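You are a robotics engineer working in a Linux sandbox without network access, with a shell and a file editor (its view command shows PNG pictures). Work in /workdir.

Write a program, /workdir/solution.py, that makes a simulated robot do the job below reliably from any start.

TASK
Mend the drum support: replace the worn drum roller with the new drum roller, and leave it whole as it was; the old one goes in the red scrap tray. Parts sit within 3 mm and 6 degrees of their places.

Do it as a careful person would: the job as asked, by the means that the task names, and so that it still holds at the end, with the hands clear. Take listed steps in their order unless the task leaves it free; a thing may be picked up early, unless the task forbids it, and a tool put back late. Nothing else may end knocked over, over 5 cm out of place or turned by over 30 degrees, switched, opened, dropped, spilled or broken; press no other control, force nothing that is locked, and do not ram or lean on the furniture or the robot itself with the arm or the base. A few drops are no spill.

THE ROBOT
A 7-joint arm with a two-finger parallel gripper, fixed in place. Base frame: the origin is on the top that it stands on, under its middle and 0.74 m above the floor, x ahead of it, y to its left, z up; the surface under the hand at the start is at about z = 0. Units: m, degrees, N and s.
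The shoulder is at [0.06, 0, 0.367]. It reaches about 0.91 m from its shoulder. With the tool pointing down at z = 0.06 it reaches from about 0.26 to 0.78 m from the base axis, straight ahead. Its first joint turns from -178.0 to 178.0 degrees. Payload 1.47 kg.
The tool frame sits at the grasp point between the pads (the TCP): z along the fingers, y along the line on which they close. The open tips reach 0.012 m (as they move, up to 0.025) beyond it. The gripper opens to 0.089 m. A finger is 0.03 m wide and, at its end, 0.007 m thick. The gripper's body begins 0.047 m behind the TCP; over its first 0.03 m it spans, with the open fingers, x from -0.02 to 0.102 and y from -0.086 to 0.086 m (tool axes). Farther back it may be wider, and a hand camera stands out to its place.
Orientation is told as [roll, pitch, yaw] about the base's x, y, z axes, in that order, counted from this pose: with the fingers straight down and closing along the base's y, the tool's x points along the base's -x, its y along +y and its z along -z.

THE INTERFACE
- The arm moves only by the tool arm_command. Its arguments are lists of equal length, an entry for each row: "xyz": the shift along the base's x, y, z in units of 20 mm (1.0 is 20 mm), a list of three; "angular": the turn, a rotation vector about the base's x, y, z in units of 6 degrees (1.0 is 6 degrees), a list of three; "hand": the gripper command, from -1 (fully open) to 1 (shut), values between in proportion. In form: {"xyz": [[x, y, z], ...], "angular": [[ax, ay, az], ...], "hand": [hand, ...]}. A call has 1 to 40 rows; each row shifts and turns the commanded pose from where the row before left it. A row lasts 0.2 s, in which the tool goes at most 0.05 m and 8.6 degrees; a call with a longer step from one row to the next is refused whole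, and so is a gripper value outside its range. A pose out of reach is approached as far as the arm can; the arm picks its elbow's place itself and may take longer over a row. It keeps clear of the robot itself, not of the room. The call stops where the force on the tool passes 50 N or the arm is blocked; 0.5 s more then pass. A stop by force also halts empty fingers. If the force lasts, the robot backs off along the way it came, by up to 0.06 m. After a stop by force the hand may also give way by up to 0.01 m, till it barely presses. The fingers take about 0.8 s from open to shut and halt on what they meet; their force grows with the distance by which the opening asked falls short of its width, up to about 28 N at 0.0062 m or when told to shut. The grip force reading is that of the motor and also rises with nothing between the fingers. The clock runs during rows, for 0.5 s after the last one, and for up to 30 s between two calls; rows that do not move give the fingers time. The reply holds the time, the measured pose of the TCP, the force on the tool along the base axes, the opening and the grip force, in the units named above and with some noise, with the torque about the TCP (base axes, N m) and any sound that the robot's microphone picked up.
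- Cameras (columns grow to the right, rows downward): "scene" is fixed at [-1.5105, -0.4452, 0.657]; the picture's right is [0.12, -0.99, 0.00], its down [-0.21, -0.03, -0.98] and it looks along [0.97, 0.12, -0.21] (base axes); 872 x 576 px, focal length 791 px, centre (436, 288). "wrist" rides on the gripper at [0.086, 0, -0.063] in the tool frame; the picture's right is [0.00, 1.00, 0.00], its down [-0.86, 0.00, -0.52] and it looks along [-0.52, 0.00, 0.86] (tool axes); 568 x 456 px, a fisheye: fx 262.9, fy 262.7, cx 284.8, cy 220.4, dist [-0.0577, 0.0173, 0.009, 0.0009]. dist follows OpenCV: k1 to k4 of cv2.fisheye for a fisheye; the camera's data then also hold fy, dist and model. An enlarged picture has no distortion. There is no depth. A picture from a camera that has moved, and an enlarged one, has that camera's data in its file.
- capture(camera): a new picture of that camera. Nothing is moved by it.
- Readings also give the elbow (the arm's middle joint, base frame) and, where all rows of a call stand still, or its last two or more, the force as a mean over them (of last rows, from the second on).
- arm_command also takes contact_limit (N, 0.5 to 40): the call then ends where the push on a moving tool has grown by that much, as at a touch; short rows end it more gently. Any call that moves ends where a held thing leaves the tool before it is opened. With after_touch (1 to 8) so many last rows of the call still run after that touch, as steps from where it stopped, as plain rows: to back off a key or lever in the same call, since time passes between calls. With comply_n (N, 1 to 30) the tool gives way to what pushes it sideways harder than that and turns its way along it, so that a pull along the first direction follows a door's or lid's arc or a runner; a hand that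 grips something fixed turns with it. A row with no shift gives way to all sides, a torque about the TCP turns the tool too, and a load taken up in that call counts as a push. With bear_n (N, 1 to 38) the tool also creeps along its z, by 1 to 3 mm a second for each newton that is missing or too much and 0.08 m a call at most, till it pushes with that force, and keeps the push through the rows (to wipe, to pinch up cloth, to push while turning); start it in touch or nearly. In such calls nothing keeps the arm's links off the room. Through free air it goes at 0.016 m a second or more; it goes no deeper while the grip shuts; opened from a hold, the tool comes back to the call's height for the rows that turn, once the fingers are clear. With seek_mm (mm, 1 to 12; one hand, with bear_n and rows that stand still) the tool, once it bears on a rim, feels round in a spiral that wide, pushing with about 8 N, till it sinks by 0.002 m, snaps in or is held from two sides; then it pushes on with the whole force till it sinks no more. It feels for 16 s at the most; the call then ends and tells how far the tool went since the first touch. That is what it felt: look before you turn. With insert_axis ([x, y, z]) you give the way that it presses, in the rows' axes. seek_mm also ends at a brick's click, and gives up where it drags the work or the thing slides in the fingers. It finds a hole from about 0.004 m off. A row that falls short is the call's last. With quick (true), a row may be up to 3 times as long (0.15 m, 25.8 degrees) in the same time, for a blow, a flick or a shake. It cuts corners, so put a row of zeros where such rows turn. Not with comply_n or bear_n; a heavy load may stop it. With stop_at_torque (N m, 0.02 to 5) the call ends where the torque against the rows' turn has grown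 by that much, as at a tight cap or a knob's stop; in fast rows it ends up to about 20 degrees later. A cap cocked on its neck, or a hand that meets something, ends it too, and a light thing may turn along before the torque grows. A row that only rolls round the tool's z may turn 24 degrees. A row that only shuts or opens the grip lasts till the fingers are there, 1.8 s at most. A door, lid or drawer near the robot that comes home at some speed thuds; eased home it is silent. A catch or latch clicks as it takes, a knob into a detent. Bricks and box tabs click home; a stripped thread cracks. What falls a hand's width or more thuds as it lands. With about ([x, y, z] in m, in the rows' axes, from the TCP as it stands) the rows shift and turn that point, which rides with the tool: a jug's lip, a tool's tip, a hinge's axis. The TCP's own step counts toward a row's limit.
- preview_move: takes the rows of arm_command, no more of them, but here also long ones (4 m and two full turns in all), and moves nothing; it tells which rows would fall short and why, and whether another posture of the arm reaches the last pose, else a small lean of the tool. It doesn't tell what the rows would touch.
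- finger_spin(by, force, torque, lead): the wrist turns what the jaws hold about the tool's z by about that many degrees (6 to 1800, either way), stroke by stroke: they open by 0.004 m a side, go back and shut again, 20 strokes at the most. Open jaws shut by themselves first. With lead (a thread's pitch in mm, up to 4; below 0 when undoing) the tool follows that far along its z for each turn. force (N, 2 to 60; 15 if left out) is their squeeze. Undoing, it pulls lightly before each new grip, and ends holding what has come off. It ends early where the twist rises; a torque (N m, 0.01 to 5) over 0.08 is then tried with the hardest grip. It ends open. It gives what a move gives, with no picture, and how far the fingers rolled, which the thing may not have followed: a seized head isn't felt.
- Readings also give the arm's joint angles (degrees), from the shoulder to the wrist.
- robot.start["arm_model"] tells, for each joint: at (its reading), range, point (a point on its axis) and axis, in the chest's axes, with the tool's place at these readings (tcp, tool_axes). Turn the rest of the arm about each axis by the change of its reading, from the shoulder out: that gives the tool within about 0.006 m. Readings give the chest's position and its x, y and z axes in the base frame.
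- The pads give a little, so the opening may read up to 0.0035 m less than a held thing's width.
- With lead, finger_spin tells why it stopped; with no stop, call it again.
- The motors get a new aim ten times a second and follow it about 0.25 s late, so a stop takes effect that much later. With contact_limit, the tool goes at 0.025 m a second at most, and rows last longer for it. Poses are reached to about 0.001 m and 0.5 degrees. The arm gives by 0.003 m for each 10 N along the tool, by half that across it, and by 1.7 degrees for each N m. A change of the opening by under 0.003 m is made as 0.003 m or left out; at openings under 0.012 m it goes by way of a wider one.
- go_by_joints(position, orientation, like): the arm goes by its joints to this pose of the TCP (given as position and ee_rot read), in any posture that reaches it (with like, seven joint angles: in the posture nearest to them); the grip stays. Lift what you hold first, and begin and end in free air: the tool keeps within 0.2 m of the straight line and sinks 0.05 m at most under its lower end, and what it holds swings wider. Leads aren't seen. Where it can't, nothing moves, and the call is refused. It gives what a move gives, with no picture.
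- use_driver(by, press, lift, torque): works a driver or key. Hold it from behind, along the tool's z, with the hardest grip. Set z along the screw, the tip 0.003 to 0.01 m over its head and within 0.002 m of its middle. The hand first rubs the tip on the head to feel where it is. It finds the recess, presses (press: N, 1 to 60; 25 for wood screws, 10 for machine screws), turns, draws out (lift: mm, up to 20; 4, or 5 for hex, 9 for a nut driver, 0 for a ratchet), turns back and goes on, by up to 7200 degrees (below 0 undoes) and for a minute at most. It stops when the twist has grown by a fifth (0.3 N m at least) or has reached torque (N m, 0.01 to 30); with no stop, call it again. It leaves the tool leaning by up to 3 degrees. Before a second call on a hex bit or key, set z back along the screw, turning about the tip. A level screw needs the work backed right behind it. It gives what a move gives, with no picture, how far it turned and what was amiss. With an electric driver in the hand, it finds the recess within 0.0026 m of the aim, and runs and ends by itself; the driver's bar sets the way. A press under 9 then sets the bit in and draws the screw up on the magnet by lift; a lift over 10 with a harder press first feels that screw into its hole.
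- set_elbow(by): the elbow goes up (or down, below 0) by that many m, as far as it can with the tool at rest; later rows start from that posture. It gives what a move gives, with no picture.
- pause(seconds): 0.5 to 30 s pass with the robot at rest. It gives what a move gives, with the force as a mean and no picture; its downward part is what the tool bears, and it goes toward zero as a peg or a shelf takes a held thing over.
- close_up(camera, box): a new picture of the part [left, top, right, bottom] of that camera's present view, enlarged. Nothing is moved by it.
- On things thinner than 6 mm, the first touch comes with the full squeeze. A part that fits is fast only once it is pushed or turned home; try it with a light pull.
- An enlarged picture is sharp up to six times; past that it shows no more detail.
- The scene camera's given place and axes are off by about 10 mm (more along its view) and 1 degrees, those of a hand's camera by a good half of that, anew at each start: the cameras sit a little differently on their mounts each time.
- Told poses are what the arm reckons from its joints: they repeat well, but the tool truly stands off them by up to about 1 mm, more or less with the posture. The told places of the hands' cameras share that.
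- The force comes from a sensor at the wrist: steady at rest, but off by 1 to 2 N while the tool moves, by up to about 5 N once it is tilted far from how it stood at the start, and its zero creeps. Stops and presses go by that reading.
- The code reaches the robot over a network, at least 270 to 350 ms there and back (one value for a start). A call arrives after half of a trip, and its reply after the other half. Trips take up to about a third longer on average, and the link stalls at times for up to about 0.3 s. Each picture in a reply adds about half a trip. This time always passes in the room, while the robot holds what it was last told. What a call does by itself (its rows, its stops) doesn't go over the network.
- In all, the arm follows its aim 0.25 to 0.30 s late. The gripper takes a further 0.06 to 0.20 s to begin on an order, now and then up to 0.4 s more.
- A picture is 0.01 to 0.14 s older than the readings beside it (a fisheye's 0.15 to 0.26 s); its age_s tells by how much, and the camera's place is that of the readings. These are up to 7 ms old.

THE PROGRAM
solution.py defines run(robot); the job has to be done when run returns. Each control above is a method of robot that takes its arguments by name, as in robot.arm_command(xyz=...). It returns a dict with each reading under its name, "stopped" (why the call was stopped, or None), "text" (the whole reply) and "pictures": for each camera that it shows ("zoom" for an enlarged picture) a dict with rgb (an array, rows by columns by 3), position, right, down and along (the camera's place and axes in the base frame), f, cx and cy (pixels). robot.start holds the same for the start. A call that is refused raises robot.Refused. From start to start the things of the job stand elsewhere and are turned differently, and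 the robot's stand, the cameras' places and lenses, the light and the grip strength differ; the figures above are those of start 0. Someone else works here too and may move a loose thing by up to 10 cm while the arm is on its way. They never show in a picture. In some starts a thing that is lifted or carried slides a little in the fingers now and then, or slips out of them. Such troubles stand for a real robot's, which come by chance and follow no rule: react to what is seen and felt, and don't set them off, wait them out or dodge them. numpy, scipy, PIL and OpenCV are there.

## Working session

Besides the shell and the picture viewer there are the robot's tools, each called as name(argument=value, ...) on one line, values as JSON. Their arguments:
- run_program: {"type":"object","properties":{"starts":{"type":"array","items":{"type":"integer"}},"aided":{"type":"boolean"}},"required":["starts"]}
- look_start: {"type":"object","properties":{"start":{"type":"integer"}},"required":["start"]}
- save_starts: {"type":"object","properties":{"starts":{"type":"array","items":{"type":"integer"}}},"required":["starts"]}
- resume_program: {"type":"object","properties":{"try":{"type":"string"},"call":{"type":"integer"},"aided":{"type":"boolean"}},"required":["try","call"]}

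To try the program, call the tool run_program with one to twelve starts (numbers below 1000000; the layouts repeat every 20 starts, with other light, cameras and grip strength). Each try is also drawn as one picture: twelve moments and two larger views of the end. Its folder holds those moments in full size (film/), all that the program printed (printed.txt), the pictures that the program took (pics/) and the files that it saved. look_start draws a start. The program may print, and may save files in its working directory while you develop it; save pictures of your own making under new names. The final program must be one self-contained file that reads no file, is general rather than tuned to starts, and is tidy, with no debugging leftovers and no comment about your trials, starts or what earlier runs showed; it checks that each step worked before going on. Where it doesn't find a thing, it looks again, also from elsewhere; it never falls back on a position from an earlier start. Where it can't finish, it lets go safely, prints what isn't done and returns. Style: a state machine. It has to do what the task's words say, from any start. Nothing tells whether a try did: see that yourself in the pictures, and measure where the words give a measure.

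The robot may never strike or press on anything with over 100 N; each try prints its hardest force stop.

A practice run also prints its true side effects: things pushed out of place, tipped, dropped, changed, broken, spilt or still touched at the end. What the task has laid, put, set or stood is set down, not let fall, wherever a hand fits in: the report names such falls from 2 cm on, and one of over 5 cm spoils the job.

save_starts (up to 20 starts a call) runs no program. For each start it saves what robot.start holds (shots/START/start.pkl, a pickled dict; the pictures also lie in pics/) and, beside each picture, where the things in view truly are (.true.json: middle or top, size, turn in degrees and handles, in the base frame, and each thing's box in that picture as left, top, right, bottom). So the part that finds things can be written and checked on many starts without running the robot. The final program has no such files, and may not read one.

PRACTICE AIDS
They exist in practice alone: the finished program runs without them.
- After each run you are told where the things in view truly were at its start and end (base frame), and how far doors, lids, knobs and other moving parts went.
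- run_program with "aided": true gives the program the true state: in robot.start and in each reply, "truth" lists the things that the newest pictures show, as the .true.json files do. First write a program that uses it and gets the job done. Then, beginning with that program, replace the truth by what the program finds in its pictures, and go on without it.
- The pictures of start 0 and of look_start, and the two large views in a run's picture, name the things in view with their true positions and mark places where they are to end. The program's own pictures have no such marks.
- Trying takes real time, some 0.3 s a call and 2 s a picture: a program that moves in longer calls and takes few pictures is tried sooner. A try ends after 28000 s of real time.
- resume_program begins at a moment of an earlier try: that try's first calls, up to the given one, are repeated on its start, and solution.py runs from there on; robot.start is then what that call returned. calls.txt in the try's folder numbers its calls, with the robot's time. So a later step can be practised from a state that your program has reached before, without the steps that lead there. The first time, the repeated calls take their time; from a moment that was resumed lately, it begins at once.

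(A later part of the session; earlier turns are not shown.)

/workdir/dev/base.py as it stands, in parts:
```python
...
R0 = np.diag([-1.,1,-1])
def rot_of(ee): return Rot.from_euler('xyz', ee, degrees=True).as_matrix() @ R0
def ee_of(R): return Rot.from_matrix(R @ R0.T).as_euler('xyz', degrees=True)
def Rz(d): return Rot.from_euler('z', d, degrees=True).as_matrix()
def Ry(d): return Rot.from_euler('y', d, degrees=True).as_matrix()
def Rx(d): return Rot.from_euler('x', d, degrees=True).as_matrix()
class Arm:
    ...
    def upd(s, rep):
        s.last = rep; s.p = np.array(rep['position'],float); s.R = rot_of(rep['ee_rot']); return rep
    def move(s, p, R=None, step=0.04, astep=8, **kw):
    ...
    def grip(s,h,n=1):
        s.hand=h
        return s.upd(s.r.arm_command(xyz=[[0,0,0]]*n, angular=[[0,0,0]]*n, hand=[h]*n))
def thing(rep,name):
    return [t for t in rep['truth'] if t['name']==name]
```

```bash
cd /workdir/runs/002_start0; ls . pics film; cat calls.txt; head -c 6000 printed.txt | tail -c 4000
```

```text
.:
calls.txt
film
film.png
pics
printed.txt
solution.py

film:
00_0s.png
01_0s.png
02_0s.png
03_5s.png
04_5s.png
05_5s.png
06_5s.png
07_5s.png
08_5s.png
09_10s.png
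10_10s.png
11_10s.png

pics:
000_scene.json
000_scene.png
000_wrist.json
000_wrist.png
002_wrist.json
002_wrist.png
003_zoom.json
003_zoom.png
006_wrist.json
006_wrist.png
007_zoom.json
007_zoom.png
009_wrist.json
009_wrist.png
010_zoom.json
010_zoom.png
1 3.3 s arm_command
2 3.6 s capture
3 4.1 s close_up
4 5.4 s arm_command
5 5.7 s capture
6 6.2 s close_up
7 9.1 s arm_command
8 9.4 s capture
9 9.9 s close_up
.0887
finger_force: 0.0
joint angles: [135.6, -88.7, -68.3, 136.8, -74.1, 88.6, -175.5]
elbow: [0.3031, -0.17, 0.3931]
joints allow a turn about the tool's z of: [360.0, 0.0]
chest position: [0.0, -0.0, 0.3671]
chest axes: [[1.0, 0.0, 0.0], [0.0, 1.0, 0.0], [0.0, 0.0, 1.0]]
dict_keys(['stopped', 'text', 'clock', 'position', 'ee_rot', 'wrist_force', 'moment', 'finger_gap', 'finger_force', 'joint angles', 'elbow', "joints allow a turn about the tool's z of", 'chest position', 'chest axes', 'truth', 'pictures']) dict_keys([])
taken
1.09 times; it has an f, cx and cy of its own
{'position': array([0.3431, 0.2008, 0.3169]), 'right': array([-1.    ,  0.0016, -0.0037]), 'down': array([-0.0017,  0.6935,  0.7204]), 'along': array([ 0.0037,  0.7204, -0.6935]), 'f': 286.3, 'cx': 283.4, 'cy': 325.8, 'age_s': 0.244, 'rgb': (568, 568, 3)}
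clock: 5.4
position: [0.3449, 0.2869, 0.2626]
ee_rot: [0.2, -16.5, 90.9]
wrist_force: [-0.1, 0.1, -0.4]
moment: [-0.01, -0.02, -0.01]
finger_gap: 0.0887
finger_force: 0.1
joint angles: [142.9, -115.9, -60.7, 139.1, -88.0, 111.7, -175.3]
elbow: [0.3071, -0.1291, 0.2618]
out of reach, approached as far as the arm can: row 1 (row 1: joint 2, 7 at its end (1 is at the shoulder); short by 0.013 m and 2.0 degrees)
joints allow a turn about the tool's z of: [350.0, 0.0]
chest position: [0.0, -0.0, 0.3671]
chest axes: [[1.0, 0.0, 0.0], [0.0, 1.0, 0.0], [0.0, 0.0, 1.0]]
clock: 9.1
position: [0.3007, 0.2201, 0.1497]
ee_rot: [0.0, 0.3, 14.9]
wrist_force: [0.1, 0.2, 0.3]
moment: [-0.03, 0.02, 0.0]
finger_gap: 0.0887
finger_force: 0.1
joint angles: [127.2, -94.1, -83.7, 150.2, -86.3, 96.7, -97.5]
elbow: [0.2781, -0.202, 0.352]
joints allow a turn about the tool's z of: [270.0, -70.0]
chest position: [0.0, -0.0, 0.3671]
chest axes: [[1.0, 0.0, 0.0], [0.0, 1.0, 0.0], [0.0, 0.0, 1.0]]
[{'name': 'support bracket', 'centre': [0.355, 0.234, 0.037], 'size': [0.25, 0.1, 0.074], 'yaw': 15.0, 'tilt': 0, 'foot_top_z': [0.0, 0.074]}, {'name': 'new drum roller', 'centre': [0.01, 0.243, 0.016], 'size': [0.058, 0.058, 0.024], 'yaw': -6.0, 'tilt': 0, 'foot_top_z': [0.004, 0.028]}, {'name': 'idler pulley', 'centre': [0.427, 0.254, 0.028], 'size': [0.054, 0.054, 0.024], 'yaw': 15.0, 'tilt': 0, 'foot_top_z': [0.016, 0.04]}, {'name': 'keeper bar', 'centre': [0.355, 0.234, 0.057], 'size': [0.19, 0.028, 0.01], 'yaw': 15.0, 'tilt': 0, 'foot_top_z': [0.052, 0.062]}, {'name': 'axle cap', 'centre': [0.282, 0.215, 0.073], 'size': [0.026, 0.026, 0.02], 'yaw': 15.0, 'tilt': 0, 'foot_top_z': [0.063, 0.083]}, {'name': 'axle cap', 'centre': [0.427, 0.254, 0.073], 'size': [0.026, 0.026, 0.02], 'yaw': 15.0, 'tilt': 0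, 'foot_top_z': [0.063, 0.083]}, {'name': 'worn drum roller', 'centre': [0.282, 0.215, 0.028], 'size': [0.058, 0.058, 0.024], 'yaw': 15.0, 'tilt': 0, 'foot_top_z': [0.016, 0.04]}, {'name': 'red scrap tray', 'top': [0.639, 0.261, 0.004], 'size': [0.128, 0.128], 'yaw': -2.0}, {'name': 'spares tray', 'centre': [0.066, 0.297, 0.007], 'size': [0.22, 0.24, 0.014], 'yaw': -6.0, 'tilt': 0, 'foot_top_z': [0.0, 0.014]}, {'name': 'drum support leaflet', 'centre': [0.344, 0.57, 0.133], 'size': [0.42, 0.193, 0.265], 'yaw': 0.0, 'tilt': 0, 'foot_top_z': [0.0, 0.265]}, {'name': 'scrap tray', 'centre': [0.639, 0.261, 0.015], 'size': [0.14, 0.14, 0.03], 'yaw': -2.0, 'tilt': 0, 'foot_top_z': [0.0, 0.03]}, {'name': 'brown mailing carton back wall', 'centre': [0.095, 0.205, -0.199], 'moves': 'turns', 'axis': [0.0, -1.0, 0.0], 'pivot': [0.205, 0.205, -0.201], 'now': 178.0, 'shut_open': [90.0, 0.0]}, {'name': 'brown mailing carton back top flap', 'centre': [0.095, 0.291, -0.199], 'handles': [[0.095, 0.321, -0.199]], 'moves': 'turns', 'axis': [-1.0, 0.0, 0.0], 'pivot': [0.095, 0.253, -0.199], 'now': 0.0, 'shut_open': [90.0, 0.0]}, {'name': 'brown mailing carton back bottom flap', 'centre': [0.095, 0.119, -0.199], 'handles': [[0.131, 0.089, -0.199]], 'moves': 'turns', 'axis': [1.0, 0.0, 0.0], 'pivot': [0.095, 0.157, -0.199], 'now': 0.0, 'shut_open': [90.0, 0.0]}]
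```

View /workdir/runs/002_start0/film.png

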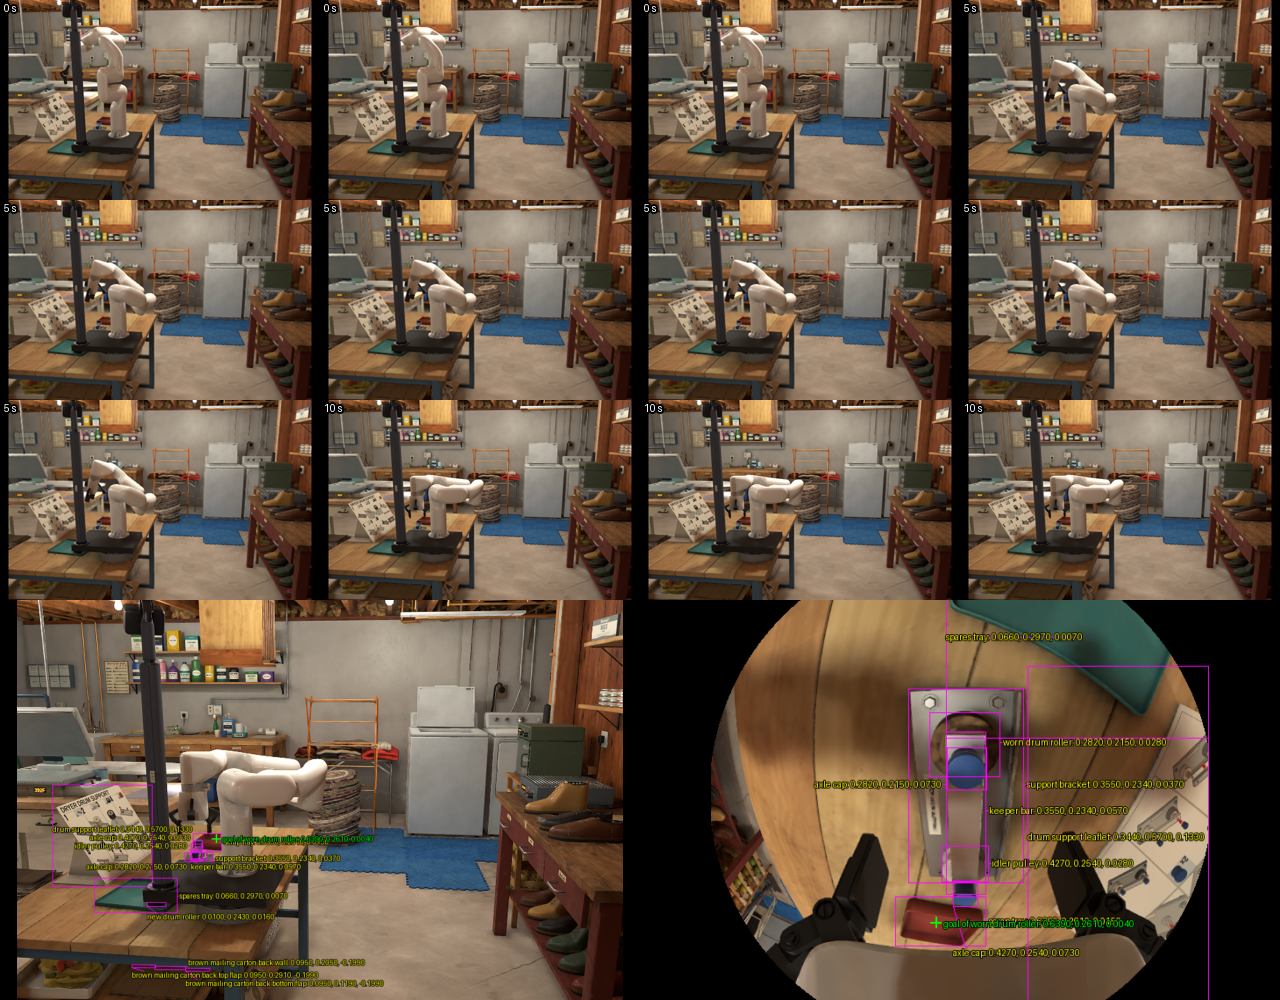

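View /workdir/runs/002_start0/pics/003_zoom.png

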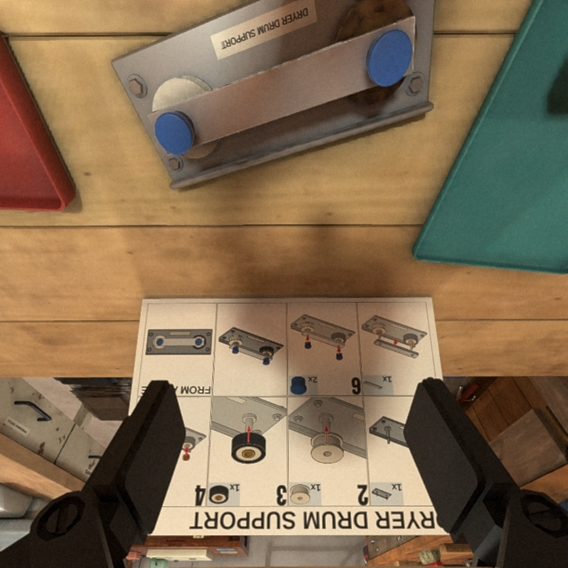

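View /workdir/runs/002_start0/pics/010_zoom.png

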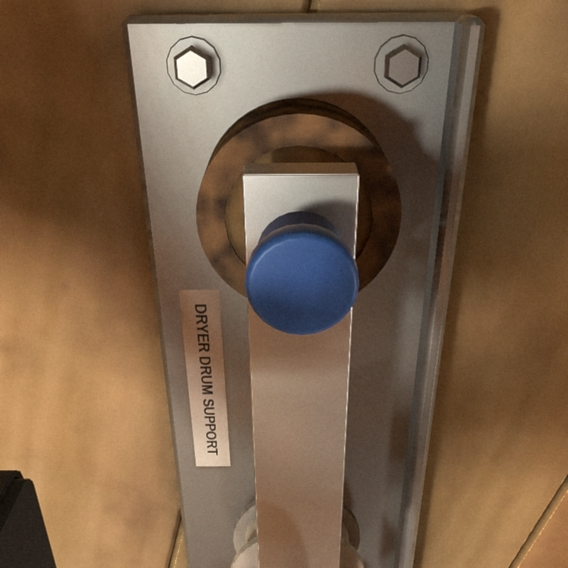

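```bash
cd /workdir; cat dev/base.py > solution.py; cat >> solution.py <<'EOF'
def run(robot):
    a=Arm(robot)
    R=Rz(0)@R0
    rep=a.move([0.30,0.40,0.32],R)
    c=robot.capture(camera='wrist')
    for b in ([320,0,520,160],[320,130,520,290],):
        c=robot.close_up(camera='wrist',box=b)
    rep=a.move([0.40,0.30,0.25],R)
    R=Rz(60)@Ry(-35)@R0
    rep=a.move([0.34,0.32,0.17],R); print(rep['text'])
    c=robot.capture(camera='wrist')
    R=Rz(15)@Rx(50)@R0
    rep=a.move([0.40,0.12,0.20],R); print(rep['text'])
    rep=a.move([0.40,0.12,0.09],R); print(rep['text'])
    c=robot.capture(camera='wrist')
    c=robot.close_up(camera='wrist',box=[134,20,434,300])
EOF
```

```text
(no output)
```

run_program(starts=[0])

```text
start 0: the program ran to its end; ended at 14 s after 11 calls; force stops 0; side effects: none; picture: runs/003_start0/film.png
truly, at the start (base frame, m): support bracket middle [0.355, 0.234, 0.037], turned 15.0 degrees; new drum roller middle [0.01, 0.243, 0.016], turned -6.0 degrees; idler pulley middle [0.427, 0.254, 0.028], turned 15.0 degrees; keeper bar middle [0.355, 0.234, 0.057], turned 15.0 degrees; axle cap middle [0.282, 0.215, 0.073], turned 15.0 degrees; axle cap middle [0.427, 0.254, 0.073], turned 15.0 degrees; worn drum roller middle [0.282, 0.215, 0.028], turned 15.0 degrees; red scrap tray top [0.639, 0.261, 0.004], turned -2.0 degrees; drum support leaflet middle [0.344, 0.57, 0.133], turned 0.0 degrees
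truly, at the end (base frame, m): support bracket middle [0.355, 0.234, 0.037], turned 15.0 degrees; new drum roller middle [0.01, 0.243, 0.016], turned -6.0 degrees; idler pulley middle [0.427, 0.254, 0.028], turned 15.0 degrees; keeper bar middle [0.355, 0.234, 0.057], turned 15.0 degrees; axle spacer middle [0.282, 0.215, 0.046], turned 15.0 degrees; axle spacer middle [0.427, 0.254, 0.046], turned 15.0 degrees; axle cap middle [0.282, 0.215, 0.073], turned 15.0 degrees; axle cap middle [0.427, 0.254, 0.073], turned 15.0 degrees; worn drum roller middle [0.282, 0.215, 0.028], turned 15.0 degrees; red scrap tray top [0.639, 0.261, 0.004], turned -2.0 degrees; scrap tray middle [0.639, 0.261, 0.015], turned -2.0 degrees; spares tray middle [0.066, 0.297, 0.007], turned -6.0 degrees; brown mailing carton back bottom flap middle [0.095, 0.119, -0.199], turned to 0.0 degrees (shut 90.0, open 0.0); brown mailing carton back wall middle [0.095, 0.205, -0.199], turned to 178.0 degrees (shut 90.0, open 0.0); drum support leaflet middle [0.344, 0.57, 0.133], turned 0.0 degrees
truly, parts that move: brown mailing carton back top flap turns from 90 (shut) to 0 (open) degrees: 0 at the start, 0 to 0 on the way, 0 at the end; brown mailing carton back bottom flap turns from 90 (shut) to 0 (open) degrees: 0 at the start, 0 to 0 on the way, 0 at the end; brown mailing carton back wall turns from 90 (shut) to 0 (open) degrees: 178 at the start, 178 to 178 on the way, 178 at the end
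clock: 8.3
position: [0.3399, 0.3201, 0.1701]
ee_rot: [-0.1, -35.2, 59.8]
wrist_force: [0.3, 0.1, -0.2]
moment: [0.02, 0.01, 0.01]
finger_gap: 0.0887
finger_force: 0.1
joint angles: [-41.7, 30.6, 73.9, 146.3, -124.6, 10.5, -95.2]
elbow: [0.2139, -0.0699, 0.6121]
joints allow a turn about the tool's z of: [320.0, -150.0]
chest position: [0.0, -0.0, 0.3671]
chest axes: [[1.0, 0.0, 0.0], [0.0, 1.0, 0.0], [0.0, 0.0, 1.0]]
clock: 11.3
position: [0.4002, 0.1199, 0.1993]
ee_rot: [50.3, 0.0, 15.2]
wrist_force: [0.2, 0.1, -0.4]
moment: [0.03, 0.04, 0.01]
finger_gap: 0.0887
finger_force: 0.0
joint angles: [-22.2, 37.3, 11.8, 114.7, -138.0, -62.8, -57.8]
elbow: [0.266, -0.073, 0.5689]
joints allow a turn about the tool's z of: [250.0, -150.0]
chest position: [0.0, -0.0, 0.3671]
chest axes: [[1.0, -0.0001, 0.0], [0.0001, 1.0, 0.0], [0.0, 0.0, 1.0]]
clock: 12.7
position: [0.4003, 0.1201, 0.09]
ee_rot: [50.0, 0.0, 15.0]
wrist_force: [0.0, -0.4, -0.5]
moment: [0.1, 0.01, -0.02]
finger_gap: 0.0887
finger_force: 0.1
joint angles: [-22.3, 54.0, 10.4, 109.6, -136.9, -54.2, -66.8]
elbow: [0.311, -0.0931, 0.497]
joints allow a turn about the tool's z of: [260.0, -140.0]
chest position: [0.0, -0.0, 0.3671]
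chest axes: [[1.0, 0.0, 0.0], [0.0, 1.0, 0.0], [0.0, 0.0, 1.0]]
```

```bash
cd /workdir/runs/003_start0; ls pics; python3 -c "
import cv2,glob,numpy as np
fs=sorted(glob.glob('pics/*zoom.png'))
ims=[cv2.imread(f) for f in fs]
print([i.shape for i in ims])
a=[cv2.rotate(cv2.resize(i,(800,800),interpolation=cv2.INTER_CUBIC),cv2.ROTATE_90_COUNTERCLOCKWISE) for i in ims[:2]]
cv2.imwrite('/tmp/a.png',np.hstack(a))
cv2.imwrite('/tmp/b.png',cv2.resize(ims[2],None,fx=2,fy=2,interpolation=cv2.INTER_CUBIC))
"
```

```text
000_scene.json
000_scene.png
000_wrist.json
000_wrist.png
002_wrist.json
002_wrist.png
003_zoom.json
003_zoom.png
004_zoom.json
004_zoom.png
008_wrist.json
008_wrist.png
011_wrist.json
011_wrist.png
012_zoom.json
012_zoom.png
[(568, 568, 3), (568, 568, 3), (568, 568, 3)]
```

View /tmp/a.png

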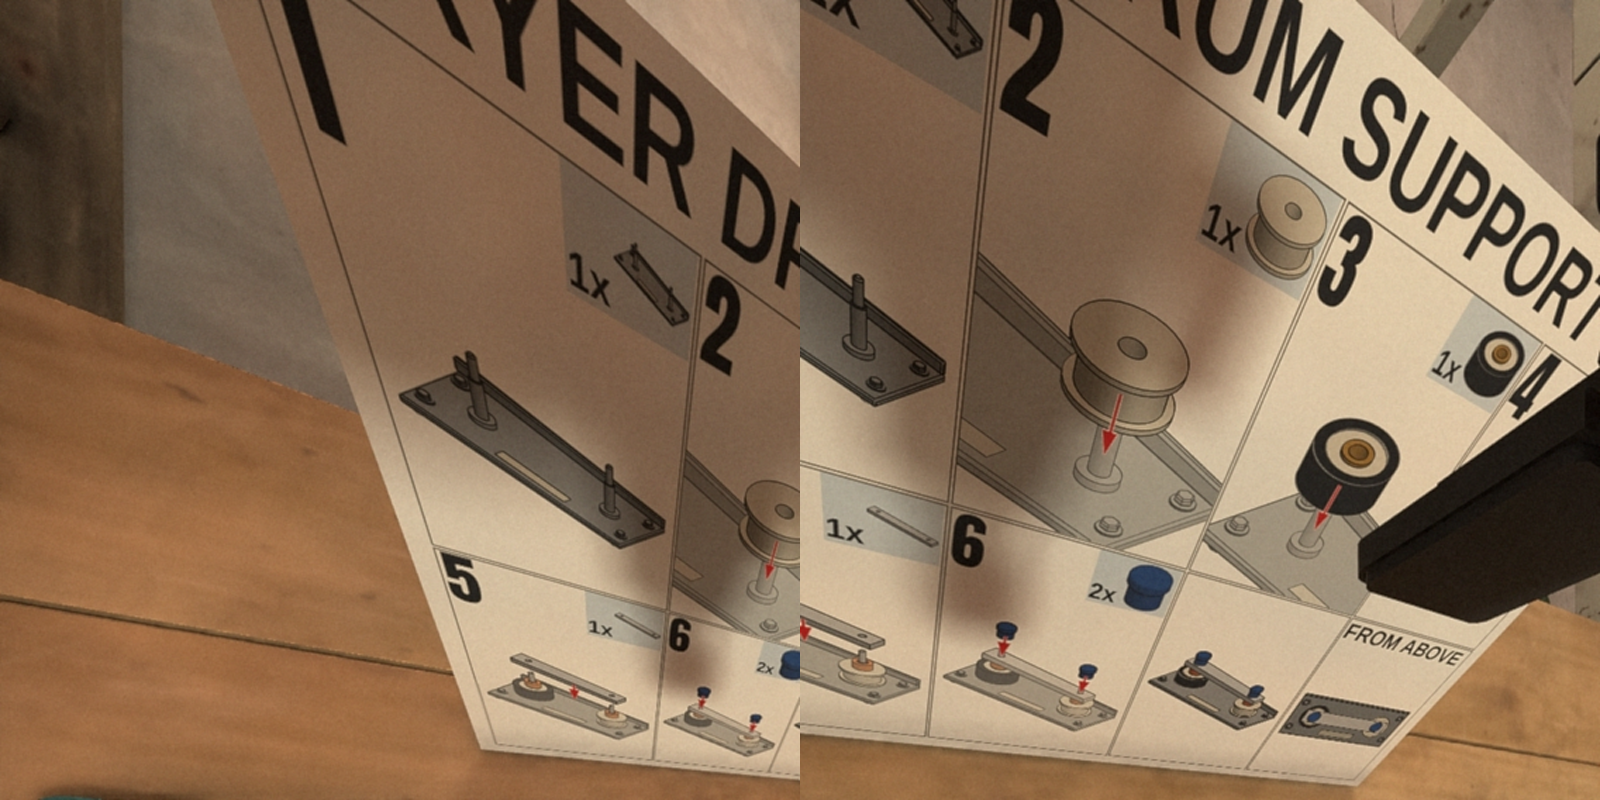

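View /tmp/b.png

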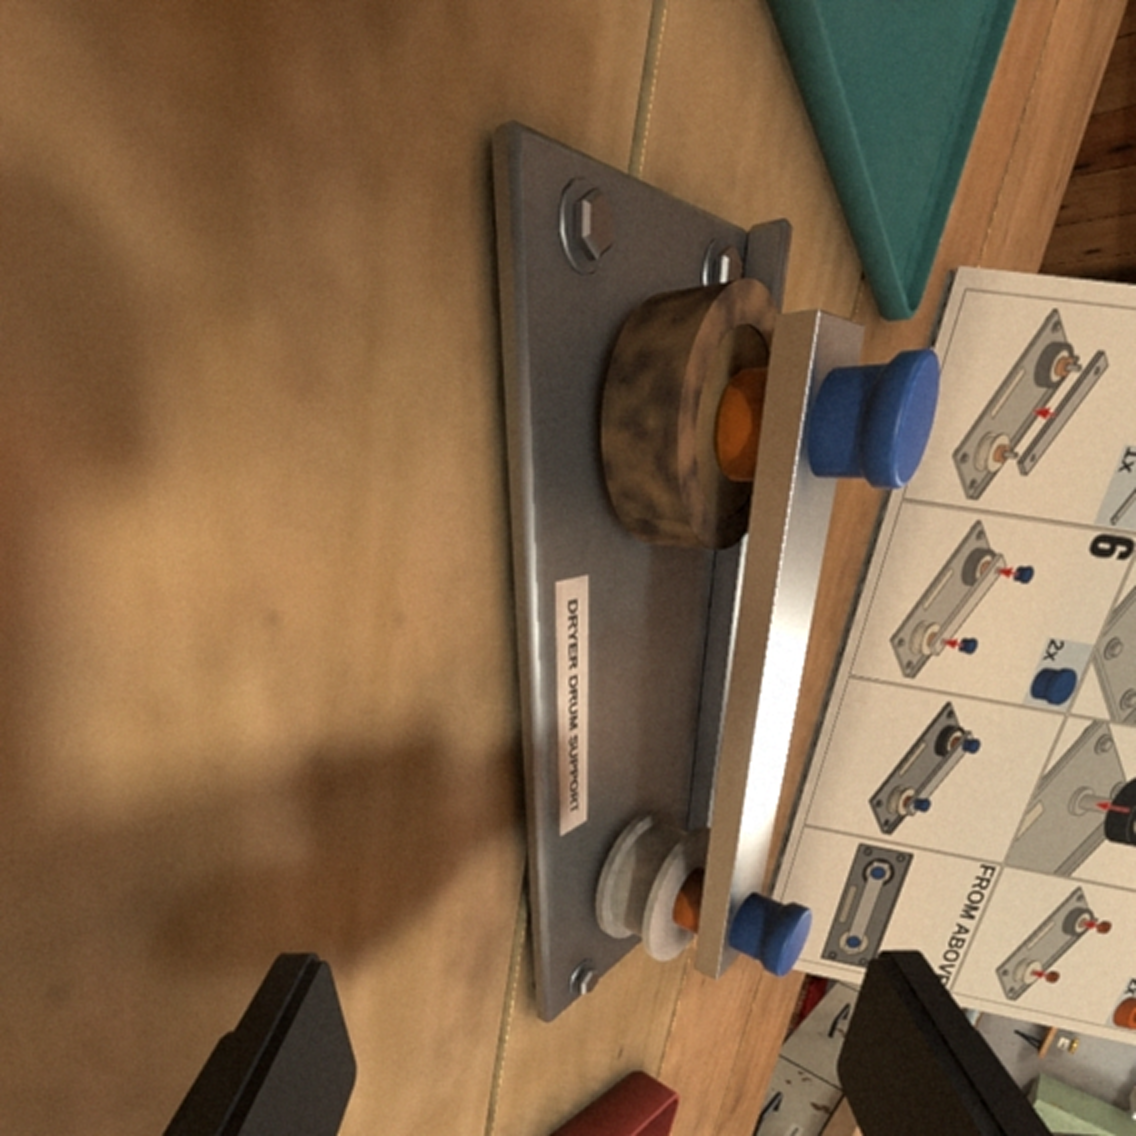

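```bash
cd /workdir; cat >> dev/base.py <<'EOF'
def hand_for(gap): return float(np.clip(1-2*gap/0.0887,-1,1))
def tip(gap):
    y=0.035465-(0.0887-gap)/2
    return 0.012+np.sqrt(0.055**2-y*y)-0.04204
def brief(rep,tag=''):
    print(tag, rep['clock'], rep['position'], rep['ee_rot'],'F',rep['wrist_force'],'M',rep['moment'],'gap',rep['finger_gap'],rep['finger_force'],rep['joint angles'],'STOP' if rep['stopped'] else '',rep['stopped'] or '', [l for l in rep['text'].split('\n') if l.split(':')[0] not in ('clock','position','ee_rot','wrist_force','moment','finger_gap','finger_force','joint angles','elbow','chest position','chest axes',"joints allow a turn about the tool's z of")])
def fish(cam,P):
    d=np.array(P)-cam['position']; v=np.array([d@cam['right'],d@cam['down'],d@cam['along']])
    r=np.hypot(v[0],v[1]); th=np.arctan2(r,v[2]); k=cam['dist']
    td=th*(1+k[0]*th**2+k[1]*th**4+k[2]*th**6+k[3]*th**8)
    return np.array([cam['cx']+cam['f']*td*v[0]/r, cam['cy']+cam['fy']*td*v[1]/r])
def zoom(a,P,half=50):
    w=a.r.start['pictures']['wrist']; R_s=rot_of(a.r.start['ee_rot']); T=a.R@R_s.T
    cam=dict(w); cam['position']=a.p+T@(w['position']-np.array(a.r.start['position']))
    for k in ('right','down','along'): cam[k]=T@w[k]
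    u=fish(cam,P)
    return a.r.close_up(camera='wrist',box=[float(u[0]-half),float(u[1]-half),float(u[0]+half),float(u[1]+half)])
EOF
cat dev/base.py > solution.py; cat >> solution.py <<'EOF'
def run(robot):
    a=Arm(robot); s=robot.start
    A=np.array(thing(s,'worn drum roller')[0]['centre'][:2]); B=np.array(thing(s,'idler pulley')[0]['centre'][:2])
    ex=(B-A)/np.linalg.norm(B-A); ey=np.array([-ex[1],ex[0]]); M=(A+B)/2
    yaw=np.degrees(np.arctan2(ex[1],ex[0]))
    R=Rz(yaw+180)@R0
    brief(a.move([*M,0.33]))
    az=np.degrees(np.arctan2(M[1],M[0]-0.06))
    brief(a.upd(robot.go_by_joints(position=[*M,0.30],orientation=list(ee_of(R)),like=[az,0,0,110,0,70,0])),'gbj')
    robot.capture(camera='wrist')
    def take(P,ztip,w,opening,up,tag):
        a.hand=hand_for(opening)
        z=ztip+tip(w)
        brief(a.move([*P,z+0.06],R),tag+' hover')
        zoom(a,[*P,ztip+0.01])
        brief(a.move([*P,z],R,step=0.015),tag+' down')
        zoom(a,[*P,ztip+0.01])
        brief(a.grip(1),tag+' grip')
        zoom(a,[*P,ztip+0.01])
        for i in range(3): brief(a.move([*P,z+0.003*(i+1)],R,step=0.001),tag+' pull')
        brief(a.move([*P,z+up],R,step=0.01),tag+' up')
        zoom(a,[*P,ztip+0.01+up],70)
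        return z
    def put(P,z,opening,tag):
        brief(a.move([*P,a.p[2]],R),tag+' over')
        brief(a.move([*P,z+0.01],R,step=0.02),tag+' near')
        brief(a.move([*P,z-0.005],R,step=0.002,contact_limit=4),tag+' touch')
        brief(a.grip(hand_for(opening)),tag+' open')
        brief(a.move([*P,0.15],R),tag+' away')
        zoom(a,[*P,0.01])
    z=take(A,0.067,0.026,0.05,0.04,'capA'); put(M-0.11*ey-0.03*ex,z-0.063,0.05,'capA')
    z=take(B,0.067,0.026,0.05,0.04,'capB'); put(M-0.11*ey+0.04*ex,z-0.063,0.05,'capB')
    z=take(M,0.0535,0.028,0.05,0.04,'bar'); put(M+0.12*ey,z-0.052,0.05,'bar')
    z=take(A,0.042,0.024,0.045,0.05,'spacer'); put(M-0.11*ey+0.11*ex,z-0.040,0.05,'spacer')
    z=take(A,0.022,0.058,0.08,0.07,'worn'); put(np.array([0.639,0.261]),z-0.012,0.08,'worn')
    brief(a.move([*A,0.13],R)); zoom(a,[*A,0.05],60)
    brief(a.move([*(A+0.06*ex),0.11],R)); zoom(a,[*A,0.05],60)
    brief(a.move([*M,0.25],R)); robot.capture(camera='wrist')
EOF
```

```text
(no output)
```

run_program(starts=[0], aided=true)

```text
start 0: the program ran to its end; ended at 134 s after 94 calls; force stops 0; side effects: none; picture: runs/004_start0/film.png
truly, at the start (base frame, m): support bracket middle [0.355, 0.234, 0.037], turned 15.0 degrees; new drum roller middle [0.01, 0.243, 0.016], turned -6.0 degrees; idler pulley middle [0.427, 0.254, 0.028], turned 15.0 degrees; keeper bar middle [0.355, 0.234, 0.057], turned 15.0 degrees; axle cap middle [0.282, 0.215, 0.073], turned 15.0 degrees; axle cap middle [0.427, 0.254, 0.073], turned 15.0 degrees; worn drum roller middle [0.282, 0.215, 0.028], turned 15.0 degrees; red scrap tray top [0.639, 0.261, 0.004], turned -2.0 degrees; drum support leaflet middle [0.344, 0.57, 0.133], turned 0.0 degrees
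truly, at the end (base frame, m): support bracket middle [0.354, 0.234, 0.037], turned 15.0 degrees; new drum roller middle [0.01, 0.243, 0.016], turned -6.0 degrees; idler pulley middle [0.427, 0.254, 0.028], turned 15.0 degrees; keeper bar middle [0.323, 0.351, 0.005], turned 15.0 degrees; axle spacer middle [0.49, 0.158, 0.006], turned 15.0 degrees; axle spacer middle [0.427, 0.254, 0.046], turned 15.0 degrees; axle cap middle [0.354, 0.12, 0.01], turned 15.0 degrees; axle cap middle [0.422, 0.138, 0.01], turned 15.0 degrees; worn drum roller middle [0.639, 0.262, 0.016], turned 15.0 degrees; red scrap tray top [0.639, 0.261, 0.004], turned -2.0 degrees; drum support leaflet middle [0.344, 0.57, 0.133], turned 0.0 degrees; scrap tray middle [0.639, 0.261, 0.015], turned -2.0 degrees; spares tray middle [0.066, 0.297, 0.007], turned -6.0 degrees
truly, parts that move: brown mailing carton back wall turns from 90 (shut) to 0 (open) degrees: 178 at the start, 178 to 178 on the way, 178 at the end; brown mailing carton back top flap turns from 90 (shut) to 0 (open) degrees: 0 at the start, 0 to 0 on the way, 0 at the end; brown mailing carton back bottom flap turns from 90 (shut) to 0 (open) degrees: 0 at the start, 0 to 0 on the way, 0 at the end
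4, 2.0, 158.9, -16.2, 2.8, 41.4]   []
worn grip 105.8 [0.2822, 0.2154, 0.0433] [0.2, 0.1, -165.0] F [-0.1, 0.3, 0.4] M [-0.05, 0.0, -0.01] gap 0.058 27.9 [38.4, 18.4, 1.9, 158.9, -16.2, 2.8, 41.4]   ['mean force: [-0.28, 0.1, 0.47]']
worn pull 107.6 [0.2823, 0.2151, 0.0454] [0.2, 0.1, -165.0] F [0.0, 0.3, -0.6] M [-0.04, -0.01, 0.0] gap 0.058 27.3 [38.0, 17.8, 2.3, 159.1, -16.0, 3.2, 41.2]   []
worn pull 109.2 [0.2821, 0.2151, 0.0493] [-0.4, -0.3, -165.0] F [1.1, 0.1, -1.4] M [-0.05, -0.01, 0.0] gap 0.058 27.5 [34.6, 16.8, 5.4, 159.3, -14.8, 4.2, 39.5]   []
worn pull 110.6 [0.282, 0.2151, 0.0521] [0.2, 0.1, -165.0] F [-0.2, 0.2, -0.6] M [-0.03, -0.03, 0.0] gap 0.058 27.6 [36.8, 16.0, 3.6, 159.6, -15.5, 4.6, 40.8]   []
worn up 112.9 [0.2805, 0.2152, 0.1127] [0.2, 0.1, -165.0] F [-0.2, -0.5, -0.7] M [0.06, 0.0, -0.01] gap 0.058 27.8 [29.8, -0.3, 14.6, 161.9, -0.5, 18.4, 29.8]   []
worn over 116.2 [0.6411, 0.2608, 0.1132] [-0.3, -0.1, -165.0] F [-0.1, 0.4, -0.5] M [-0.06, -0.02, -0.01] gap 0.058 27.6 [19.3, 47.8, 6.3, 83.3, -5.8, 49.3, 12.4]   []
worn near 117.8 [0.6385, 0.2615, 0.041] [0.4, 0.2, -165.0] F [0.2, 0.1, -0.2] M [-0.02, 0.02, 0.0] gap 0.058 28.1 [20.5, 55.6, 5.1, 82.4, -6.9, 42.1, 13.4]   []
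worn touch 120.2 [0.6393, 0.2617, 0.0311] [0.0, 0.0, -164.7] F [0.2, -0.1, 0.0] M [-0.02, -0.06, 0.0] gap 0.058 28.0 [20.2, 57.2, 5.3, 81.3, -6.8, 41.9, 12.8] STOP stopped in row 8: the force on the tool changed by as much as was asked; the commanded pose now lies on the row's line, as far along as the tool got ["stopped in row 8: the force on the tool changed by as much as was asked; the commanded pose now lies on the row's line, as far along as the tool got"]
worn open 121.6 [0.6392, 0.2618, 0.031] [0.0, 0.0, -164.7] F [-0.1, -0.1, 0.0] M [0.02, -0.01, 0.0] gap 0.08 0.1 [20.2, 57.2, 5.3, 81.3, -6.8, 41.9, 12.8]   ['mean force: [-0.11, -0.1, 0.0]']
worn away 123.8 [0.6384, 0.2602, 0.149] [0.1, 0.0, -164.7] F [-0.2, 0.3, 0.0] M [-0.04, -0.02, 0.0] gap 0.08 0.1 [19.4, 43.7, 6.4, 84.0, -5.6, 52.7, 12.1]   []
 127.6 [0.2831, 0.2156, 0.131] [0.0, 0.0, -165.1] F [-0.3, -0.4, -0.2] M [0.06, -0.03, 0.0] gap 0.08 0.1 [28.6, -4.7, 16.2, 161.6, 3.4, 22.9, 26.7]   []
 130.0 [0.3387, 0.2302, 0.1104] [0.0, 0.1, -165.1] F [-0.2, 0.0, -0.3] M [0.0, -0.03, -0.01] gap 0.08 0.1 [25.4, 8.0, 13.2, 151.5, -5.2, 20.7, 28.4]   []
 132.9 [0.355, 0.2348, 0.2499] [-0.2, -0.2, -164.7] F [0.0, -0.3, 0.1] M [0.05, 0.0, -0.01] gap 0.08 0.1 [24.4, -11.8, 13.8, 142.8, 4.1, 48.9, 19.9]   []
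```

```bash
cd /workdir/runs/004_start0; cut -c1-260 printed.txt | head -52; cat > /workdir/dev/sheet.py <<'EOF'
import cv2,glob,numpy as np,sys,os
def sheet(fs,out,cols=4,size=420):
    ims=[]
    for f in fs:
        i=cv2.imread(f); h,w=i.shape[:2]; s=size/max(h,w); i=cv2.resize(i,None,fx=s,fy=s,interpolation=cv2.INTER_AREA)
        c=np.zeros((size,size,3),np.uint8); c[:i.shape[0],:i.shape[1]]=i[:size,:size]
        cv2.putText(c,os.path.basename(f)[:-4],(5,20),0,0.6,(0,255,255),2); ims.append(c)
    while len(ims)%cols: ims.append(np.zeros_like(ims[0]))
    cv2.imwrite(out,np.vstack([np.hstack(ims[i:i+cols]) for i in range(0,len(ims),cols)]))
if __name__=='__main__':
    sheet(sys.argv[4:],sys.argv[1],int(sys.argv[2]),int(sys.argv[3]))
EOF
python3 /workdir/dev/sheet.py /tmp/a.png 5 380 pics/*zoom.png
```

```text
 1.7 [0.3544, 0.2338, 0.3297] [0.2, 0.0, 0.0] F [0.1, 0.0, 0.3] M [-0.01, 0.02, -0.01] gap 0.0887 0.0 [41.9, -18.1, -3.2, 134.9, -1.0, 63.1, -140.7]   []
gbj 5.9 [0.3544, 0.2341, 0.3002] [0.1, -0.1, -165.1] F [0.0, 0.0, 0.3] M [0.0, 0.0, 0.0] gap 0.0887 0.1 [37.1, -16.1, 1.3, 138.1, 0.4, 58.1, 23.3]   []
capA hover 8.1 [0.2817, 0.2155, 0.1513] [0.1, -0.1, -165.0] F [0.0, 0.3, 0.1] M [-0.04, 0.01, 0.0] gap 0.0499 0.1 [38.8, -9.2, 5.9, 161.3, 1.9, 28.0, 27.9]   []
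capA down 10.2 [0.2822, 0.2147, 0.0919] [-0.3, 0.3, -164.6] F [0.2, 0.2, 0.5] M [-0.03, 0.03, 0.0] gap 0.0499 0.1 [37.8, 5.1, 5.7, 161.8, -1.8, 12.7, 29.7]   []
capA grip 12.2 [0.2823, 0.2146, 0.0918] [-0.3, 0.3, -164.6] F [0.7, -0.8, 0.6] M [-0.04, 0.02, -0.01] gap 0.0255 28.4 [37.8, 5.1, 5.7, 161.8, -1.9, 12.7, 29.8]   ['mean force: [0.33, -0.4, 0.66]']
capA pull 14.3 [0.2822, 0.2147, 0.0918] [0.0, 0.2, -165.2] F [3.9, -0.8, -7.8] M [0.14, 0.01, 0.04] gap 0.0255 28.3 [38.1, 5.1, 5.4, 161.7, -2.6, 13.0, 31.1]   []
capA pull 16.5 [0.2823, 0.215, 0.1015] [-0.1, -0.3, -165.2] F [-0.4, -0.1, 0.1] M [-0.02, -0.05, -0.01] gap 0.0255 27.9 [37.7, 2.8, 6.1, 161.5, -0.4, 16.0, 29.4]   ['heard: pop']
capA pull 17.5 [0.2821, 0.2152, 0.1001] [-0.1, -0.3, -164.7] F [-0.2, 0.0, 0.2] M [0.0, -0.03, 0.0] gap 0.0255 27.9 [37.7, 3.1, 6.1, 161.5, -0.5, 15.7, 29.0]   []
capA up 19.1 [0.2814, 0.2153, 0.1323] [0.2, 0.0, -164.7] F [0.1, 0.4, -0.2] M [-0.06, 0.02, -0.01] gap 0.0255 28.2 [38.2, -5.0, 6.4, 161.8, 0.9, 23.4, 28.3]   []
capA over 21.8 [0.3544, 0.1212, 0.1321] [0.2, 0.5, -165.2] F [0.1, 0.4, 0.0] M [-0.05, 0.01, 0.0] gap 0.0255 28.4 [27.6, -3.5, -5.3, 160.4, -1.4, 22.7, 8.7]   []
capA near 24.4 [0.3538, 0.1202, 0.0386] [0.2, 0.0, -164.7] F [-0.1, -0.3, 0.2] M [0.04, -0.01, 0.0] gap 0.0255 28.0 [24.5, 20.0, -1.0, 157.5, 4.6, 2.6, 3.6]   []
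capA touch 26.7 [0.3547, 0.1203, 0.0293] [-0.1, -0.3, -164.9] F [0.0, 0.4, 0.2] M [-0.06, 0.0, 0.01] gap 0.0255 28.0 [23.1, 22.5, 0.1, 156.6, 4.9, 1.2, 3.3] STOP stopped in row 8: the force on the tool changed by as much as was asked; the commanded pose now li
capA open 28.1 [0.3537, 0.1202, 0.0294] [-0.1, -0.2, -164.9] F [0.2, 0.3, 0.1] M [-0.05, 0.04, 0.01] gap 0.0499 0.3 [23.1, 22.4, 0.2, 156.8, 4.9, 1.0, 3.3]   ['mean force: [0.06, 0.36, 0.12]']
capA away 29.8 [0.3536, 0.12, 0.1496] [-0.1, -0.2, -164.9] F [0.0, 0.3, 0.0] M [-0.05, 0.01, 0.0] gap 0.0499 0.0 [26.0, -7.4, -4.0, 159.8, -0.8, 27.8, 7.7]   []
capB hover 32.0 [0.4272, 0.2544, 0.1524] [0.1, 0.1, -164.9] F [-0.2, 0.0, 0.0] M [0.0, -0.03, 0.0] gap 0.0499 0.1 [32.3, 12.8, 2.3, 133.5, -1.1, 33.6, 20.5]   []
capB down 34.2 [0.4272, 0.2537, 0.0916] [0.1, 0.1, -165.0] F [-0.2, 0.1, 0.2] M [0.0, -0.02, -0.01] gap 0.0499 0.1 [32.5, 22.1, 2.0, 133.7, -2.1, 24.1, 21.2]   []
capB grip 36.3 [0.4271, 0.2536, 0.0919] [0.0, 0.2, -165.0] F [0.0, -0.2, 0.3] M [0.0, 0.01, 0.0] gap 0.0255 27.9 [32.5, 22.0, 2.0, 133.8, -2.1, 24.1, 21.2]   ['mean force: [-0.06, -0.01, 0.33]']
capB pull 38.2 [0.4271, 0.2536, 0.0919] [0.0, 0.1, -164.9] F [-0.8, 1.1, -7.3] M [0.05, -0.02, -0.01] gap 0.0255 28.1 [32.4, 22.0, 2.1, 133.7, -2.0, 24.2, 21.0]   []
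capB pull 40.2 [0.4281, 0.2536, 0.1009] [0.0, -0.6, -165.1] F [-3.2, -2.2, -1.2] M [-0.07, 0.11, 0.0] gap 0.0255 28.1 [32.0, 20.9, 2.4, 133.1, -1.5, 26.6, 20.6]   ['heard: pop']
capB pull 41.4 [0.4282, 0.2548, 0.1027] [0.1, 0.1, -165.1] F [0.2, -0.8, 3.0] M [-0.12, -0.01, -0.01] gap 0.0255 28.2 [32.4, 20.5, 2.1, 133.5, -1.9, 26.0, 21.2]   []
capB up 42.8 [0.4254, 0.2535, 0.13] [-0.4, 0.1, -165.1] F [-0.4, 0.4, -0.3] M [-0.07, -0.05, 0.0] gap 0.0255 27.4 [31.7, 15.7, 2.8, 134.4, -0.9, 29.6, 20.3]   []
capB over 44.6 [0.4214, 0.1388, 0.1301] [0.2, 0.1, -164.6] F [-0.2, 0.6, 0.3] M [-0.09, 0.0, 0.0] gap 0.0255 27.7 [22.2, 7.6, -1.1, 146.4, -0.2, 25.9, 5.8]   []
capB near 46.5 [0.4228, 0.1398, 0.0391] [0.2, -0.1, -165.1] F [-0.2, 0.1, 0.0] M [-0.02, -0.02, 0.01] gap 0.0255 27.6 [21.9, 25.7, -0.6, 143.8, 0.3, 10.7, 6.1]   []
capB touch 48.7 [0.4222, 0.1381, 0.0295] [-0.3, 0.0, -165.1] F [-0.2, 0.2, 0.9] M [-0.04, 0.0, 0.0] gap 0.0255 28.1 [20.5, 27.5, 0.3, 143.5, 0.7, 9.0, 5.1] STOP stopped in row 7: the force on the tool changed by as much as was asked; the commanded pose now lie
capB open 50.2 [0.4223, 0.1381, 0.0294] [-0.3, 0.0, -165.1] F [-0.2, 0.1, 0.3] M [0.0, -0.03, 0.0] gap 0.0499 0.0 [20.6, 27.5, 0.3, 143.5, 0.7, 9.0, 5.2]   ['mean force: [-0.16, 0.18, 0.38]']
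capB away 51.8 [0.421, 0.1388, 0.1503] [0.2, 0.4, -164.6] F [0.1, 0.7, 0.3] M [-0.1, 0.02, 0.0] gap 0.0499 0.0 [21.0, 3.9, 0.1, 146.4, -0.6, 29.3, 6.2]   []
bar hover 53.6 [0.354, 0.2352, 0.1385] [0.1, -0.1, -165.0] F [0.1, 0.8, 0.6] M [-0.07, 0.01, -0.01] gap 0.0499 0.1 [30.3, 4.6, 8.2, 148.2, -1.4, 27.3, 24.7]   []
bar down 55.9 [0.3549, 0.2345, 0.0779] [-0.2, -0.1, -165.2] F [-0.2, 0.3, 0.4] M [-0.04, -0.02, 0.0] gap 0.0499 0.0 [31.3, 16.5, 6.0, 147.7, -5.5, 16.0, 27.5]   []
bar grip 57.9 [0.3545, 0.2343, 0.0779] [-0.2, -0.1, -165.2] F [-0.1, 0.4, 0.4] M [-0.06, -0.01, 0.0] gap 0.0281 28.3 [31.3, 16.5, 6.0, 147.8, -5.5, 16.0, 27.5]   ['mean force: [-0.13, 0.19, 0.73]']
bar pull 60.0 [0.3551, 0.2342, 0.0807] [-0.1, -0.2, -164.6] F [0.1, 0.1, -1.3] M [-0.02, 0.03, 0.0] gap 0.0281 27.7 [31.0, 16.0, 6.3, 147.8, -5.4, 16.6, 26.9]   []
bar pull 61.5 [0.354, 0.2344, 0.0842] [-0.1, 0.2, -165.1] F [-0.3, 0.0, -1.0] M [-0.01, -0.03, 0.0] gap 0.0281 28.1 [31.6, 15.1, 6.0, 148.3, -5.7, 16.5, 27.9]   []
bar pull 63.2 [0.3547, 0.2348, 0.0877] [0.4, -0.3, -165.2] F [0.0, 0.1, -1.5] M [-0.01, 0.01, -0.01] gap 0.0281 28.2 [31.6, 14.6, 6.1, 147.7, -5.6, 18.3, 28.0]   []
bar up 64.8 [0.3537, 0.2346, 0.1184] [-0.2, -0.1, -164.7] F [-0.1, 0.2, -1.2] M [-0.04, -0.02, 0.0] gap 0.0281 28.1 [30.1, 8.3, 8.0, 148.6, -2.4, 23.2, 24.9]   []
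bar over 66.6 [0.3243, 0.3506, 0.1182] [0.0, 0.3, -165.0] F [0.0, 0.0, -1.1] M [0.0, -0.02, 0.0] gap 0.0281 27.5 [41.4, 17.1, 11.0, 135.6, -7.3, 27.5, 43.4]   []
bar near 68.5 [0.3233, 0.3498, 0.0357] [0.1, 0.1, -164.9] F [0.0, 0.0, -1.1] M [0.01, 0.0, 0.0] gap 0.0281 27.9 [45.0, 31.1, 6.3, 133.3, -12.4, 16.0, 47.2]   []
bar touch 71.0 [0.3232, 0.3506, 0.0259] [0.1, 0.1, -164.9] F [0.3, 0.0, 0.8] M [-0.03, 0.03, -0.02] gap 0.0281 28.1 [45.6, 33.0, 5.7, 132.7, -12.7, 14.8, 47.6] STOP stopped in row 8: the force on the tool changed by as much as was asked; the commanded pose now
bar open 72.4 [0.3231, 0.3506, 0.0259] [0.1, 0.1, -164.9] F [-0.4, 0.0, 0.4] M [0.0, -0.06, -0.01] gap 0.0505 0.2 [45.6, 33.0, 5.7, 132.7, -12.7, 14.8, 47.6]   ['mean force: [-0.12, -0.02, 0.21]']
bar away 74.0 [0.3227, 0.3497, 0.1498] [-0.1, -0.3, -165.0] F [0.4, 0.2, 0.2] M [-0.01, 0.07, 0.0] gap 0.0505 0.0 [39.8, 12.2, 13.0, 135.3, -4.5, 33.0, 41.3]   []
spacer hover 76.1 [0.2823, 0.215, 0.1271] [-0.2, 0.4, -165.0] F [0.2, 0.1, 0.1] M [-0.01, 0.03, 0.0] gap 0.0455 0.1 [33.7, -3.9, 10.8, 162.1, 2.0, 21.3, 27.6]   []
spacer down 78.4 [0.2813, 0.2155, 0.0672] [0.1, -0.4, -164.9] F [0.0, 0.5, 0.4] M [-0.07, 0.02, -0.01] gap 0.0452 0.1 [34.7, 11.9, 7.1, 160.3, -9.1, 8.5, 35.6]   []
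spacer grip 80.3 [0.2814, 0.2154, 0.0676] [0.1, -0.4, -165.0] F [-0.3, 0.2, 0.4] M [-0.03, -0.04, 0.0] gap 0.0241 27.7 [34.8, 11.8, 7.0, 160.3, -9.1, 8.5, 35.7]   ['mean force: [-0.2, 0.27, 0.4]']
spacer pull 82.2 [0.2821, 0.2147, 0.068] [0.2, -0.1, -164.9] F [-2.6, 0.7, -0.7] M [-0.07, 0.06, 0.0] gap 0.0241 27.8 [35.2, 11.6, 6.5, 160.5, -9.7, 8.3, 36.1]   []
spacer pull 84.0 [0.2817, 0.2149, 0.0736] [0.3, -0.2, -164.9] F [-2.2, -1.3, -0.6] M [-0.09, 0.05, -0.01] gap 0.0241 28.3 [34.7, 10.2, 7.3, 160.6, -8.8, 9.7, 35.5]   []
spacer pull 85.4 [0.2817, 0.2149, 0.0765] [-0.4, 0.0, -165.0] F [-2.1, -1.4, -0.9] M [-0.09, 0.03, -0.01] gap 0.0241 28.0 [33.2, 9.4, 8.9, 161.2, -6.8, 9.4, 33.7]   []
spacer up 87.2 [0.2828, 0.2158, 0.1175] [-0.1, 0.3, -165.0] F [0.2, 0.6, -0.1] M [-0.09, 0.03, 0.0] gap 0.0241 28.2 [31.8, -1.3, 12.5, 161.9, 0.7, 19.1, 28.7]   []
spacer over 90.5 [0.4893, 0.1574, 0.1172] [-0.1, 0.3, -165.0] F [0.0, 0.0, 0.0] M [0.0, 0.0, 0.0] gap 0.0241 27.9 [17.2, 19.3, 2.8, 131.8, -1.9, 28.6, 6.5]   []
spacer near 92.3 [0.4893, 0.1575, 0.0367] [0.0, -0.1, -165.0] F [0.1, -0.1, 0.0] M [0.01, 0.03, 0.0] gap 0.0241 27.7 [17.9, 32.6, 1.8, 129.4, -3.0, 18.0, 7.3]   []
spacer touch 94.7 [0.4896, 0.1572, 0.0274] [0.0, -0.2, -165.0] F [-0.3, -0.1, 0.6] M [0.02, -0.04, 0.0] gap 0.0241 28.1 [18.0, 34.3, 1.7, 128.7, -3.1, 17.2, 7.4] STOP stopped in row 8: the force on the tool changed by as much as was asked; the commanded pose n
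spacer open 96.9 [0.4895, 0.1559, 0.0273] [0.0, -0.2, -165.0] F [-0.3, -0.1, 0.3] M [0.01, -0.05, 0.0] gap 0.0499 0.0 [17.8, 34.3, 1.7, 128.8, -3.1, 17.2, 7.2]   ['mean force: [-0.24, -0.05, 0.24]']
spacer away 98.5 [0.4884, 0.1566, 0.1504] [0.0, 0.2, -165.0] F [-0.4, 0.0, 0.4] M [0.01, -0.05, -0.01] gap 0.0499 0.0 [16.6, 14.4, 3.4, 131.6, -1.5, 33.8, 6.1]   []
worn hover 101.1 [0.2824, 0.2143, 0.1028] [0.0, -0.2, -164.5] F [0.1, 0.3, -0.1] M [-0.04, 0.0, 0.0] gap 0.08 0.1 [30.0, 2.5, 13.4, 161.6, -1.8, 16.2, 29.6]   []
worn down 103.2 [0.2825, 0.2157, 0.0433] [0.1, 0.1, -165.0] F [-0.3, 0.1, 0.2] M [-0.01, -0.05, 0.0] gap 0.08 0.1 [38.2, 18.4, 2.0, 158.9, -16.2, 2.8, 41.4]   []
```

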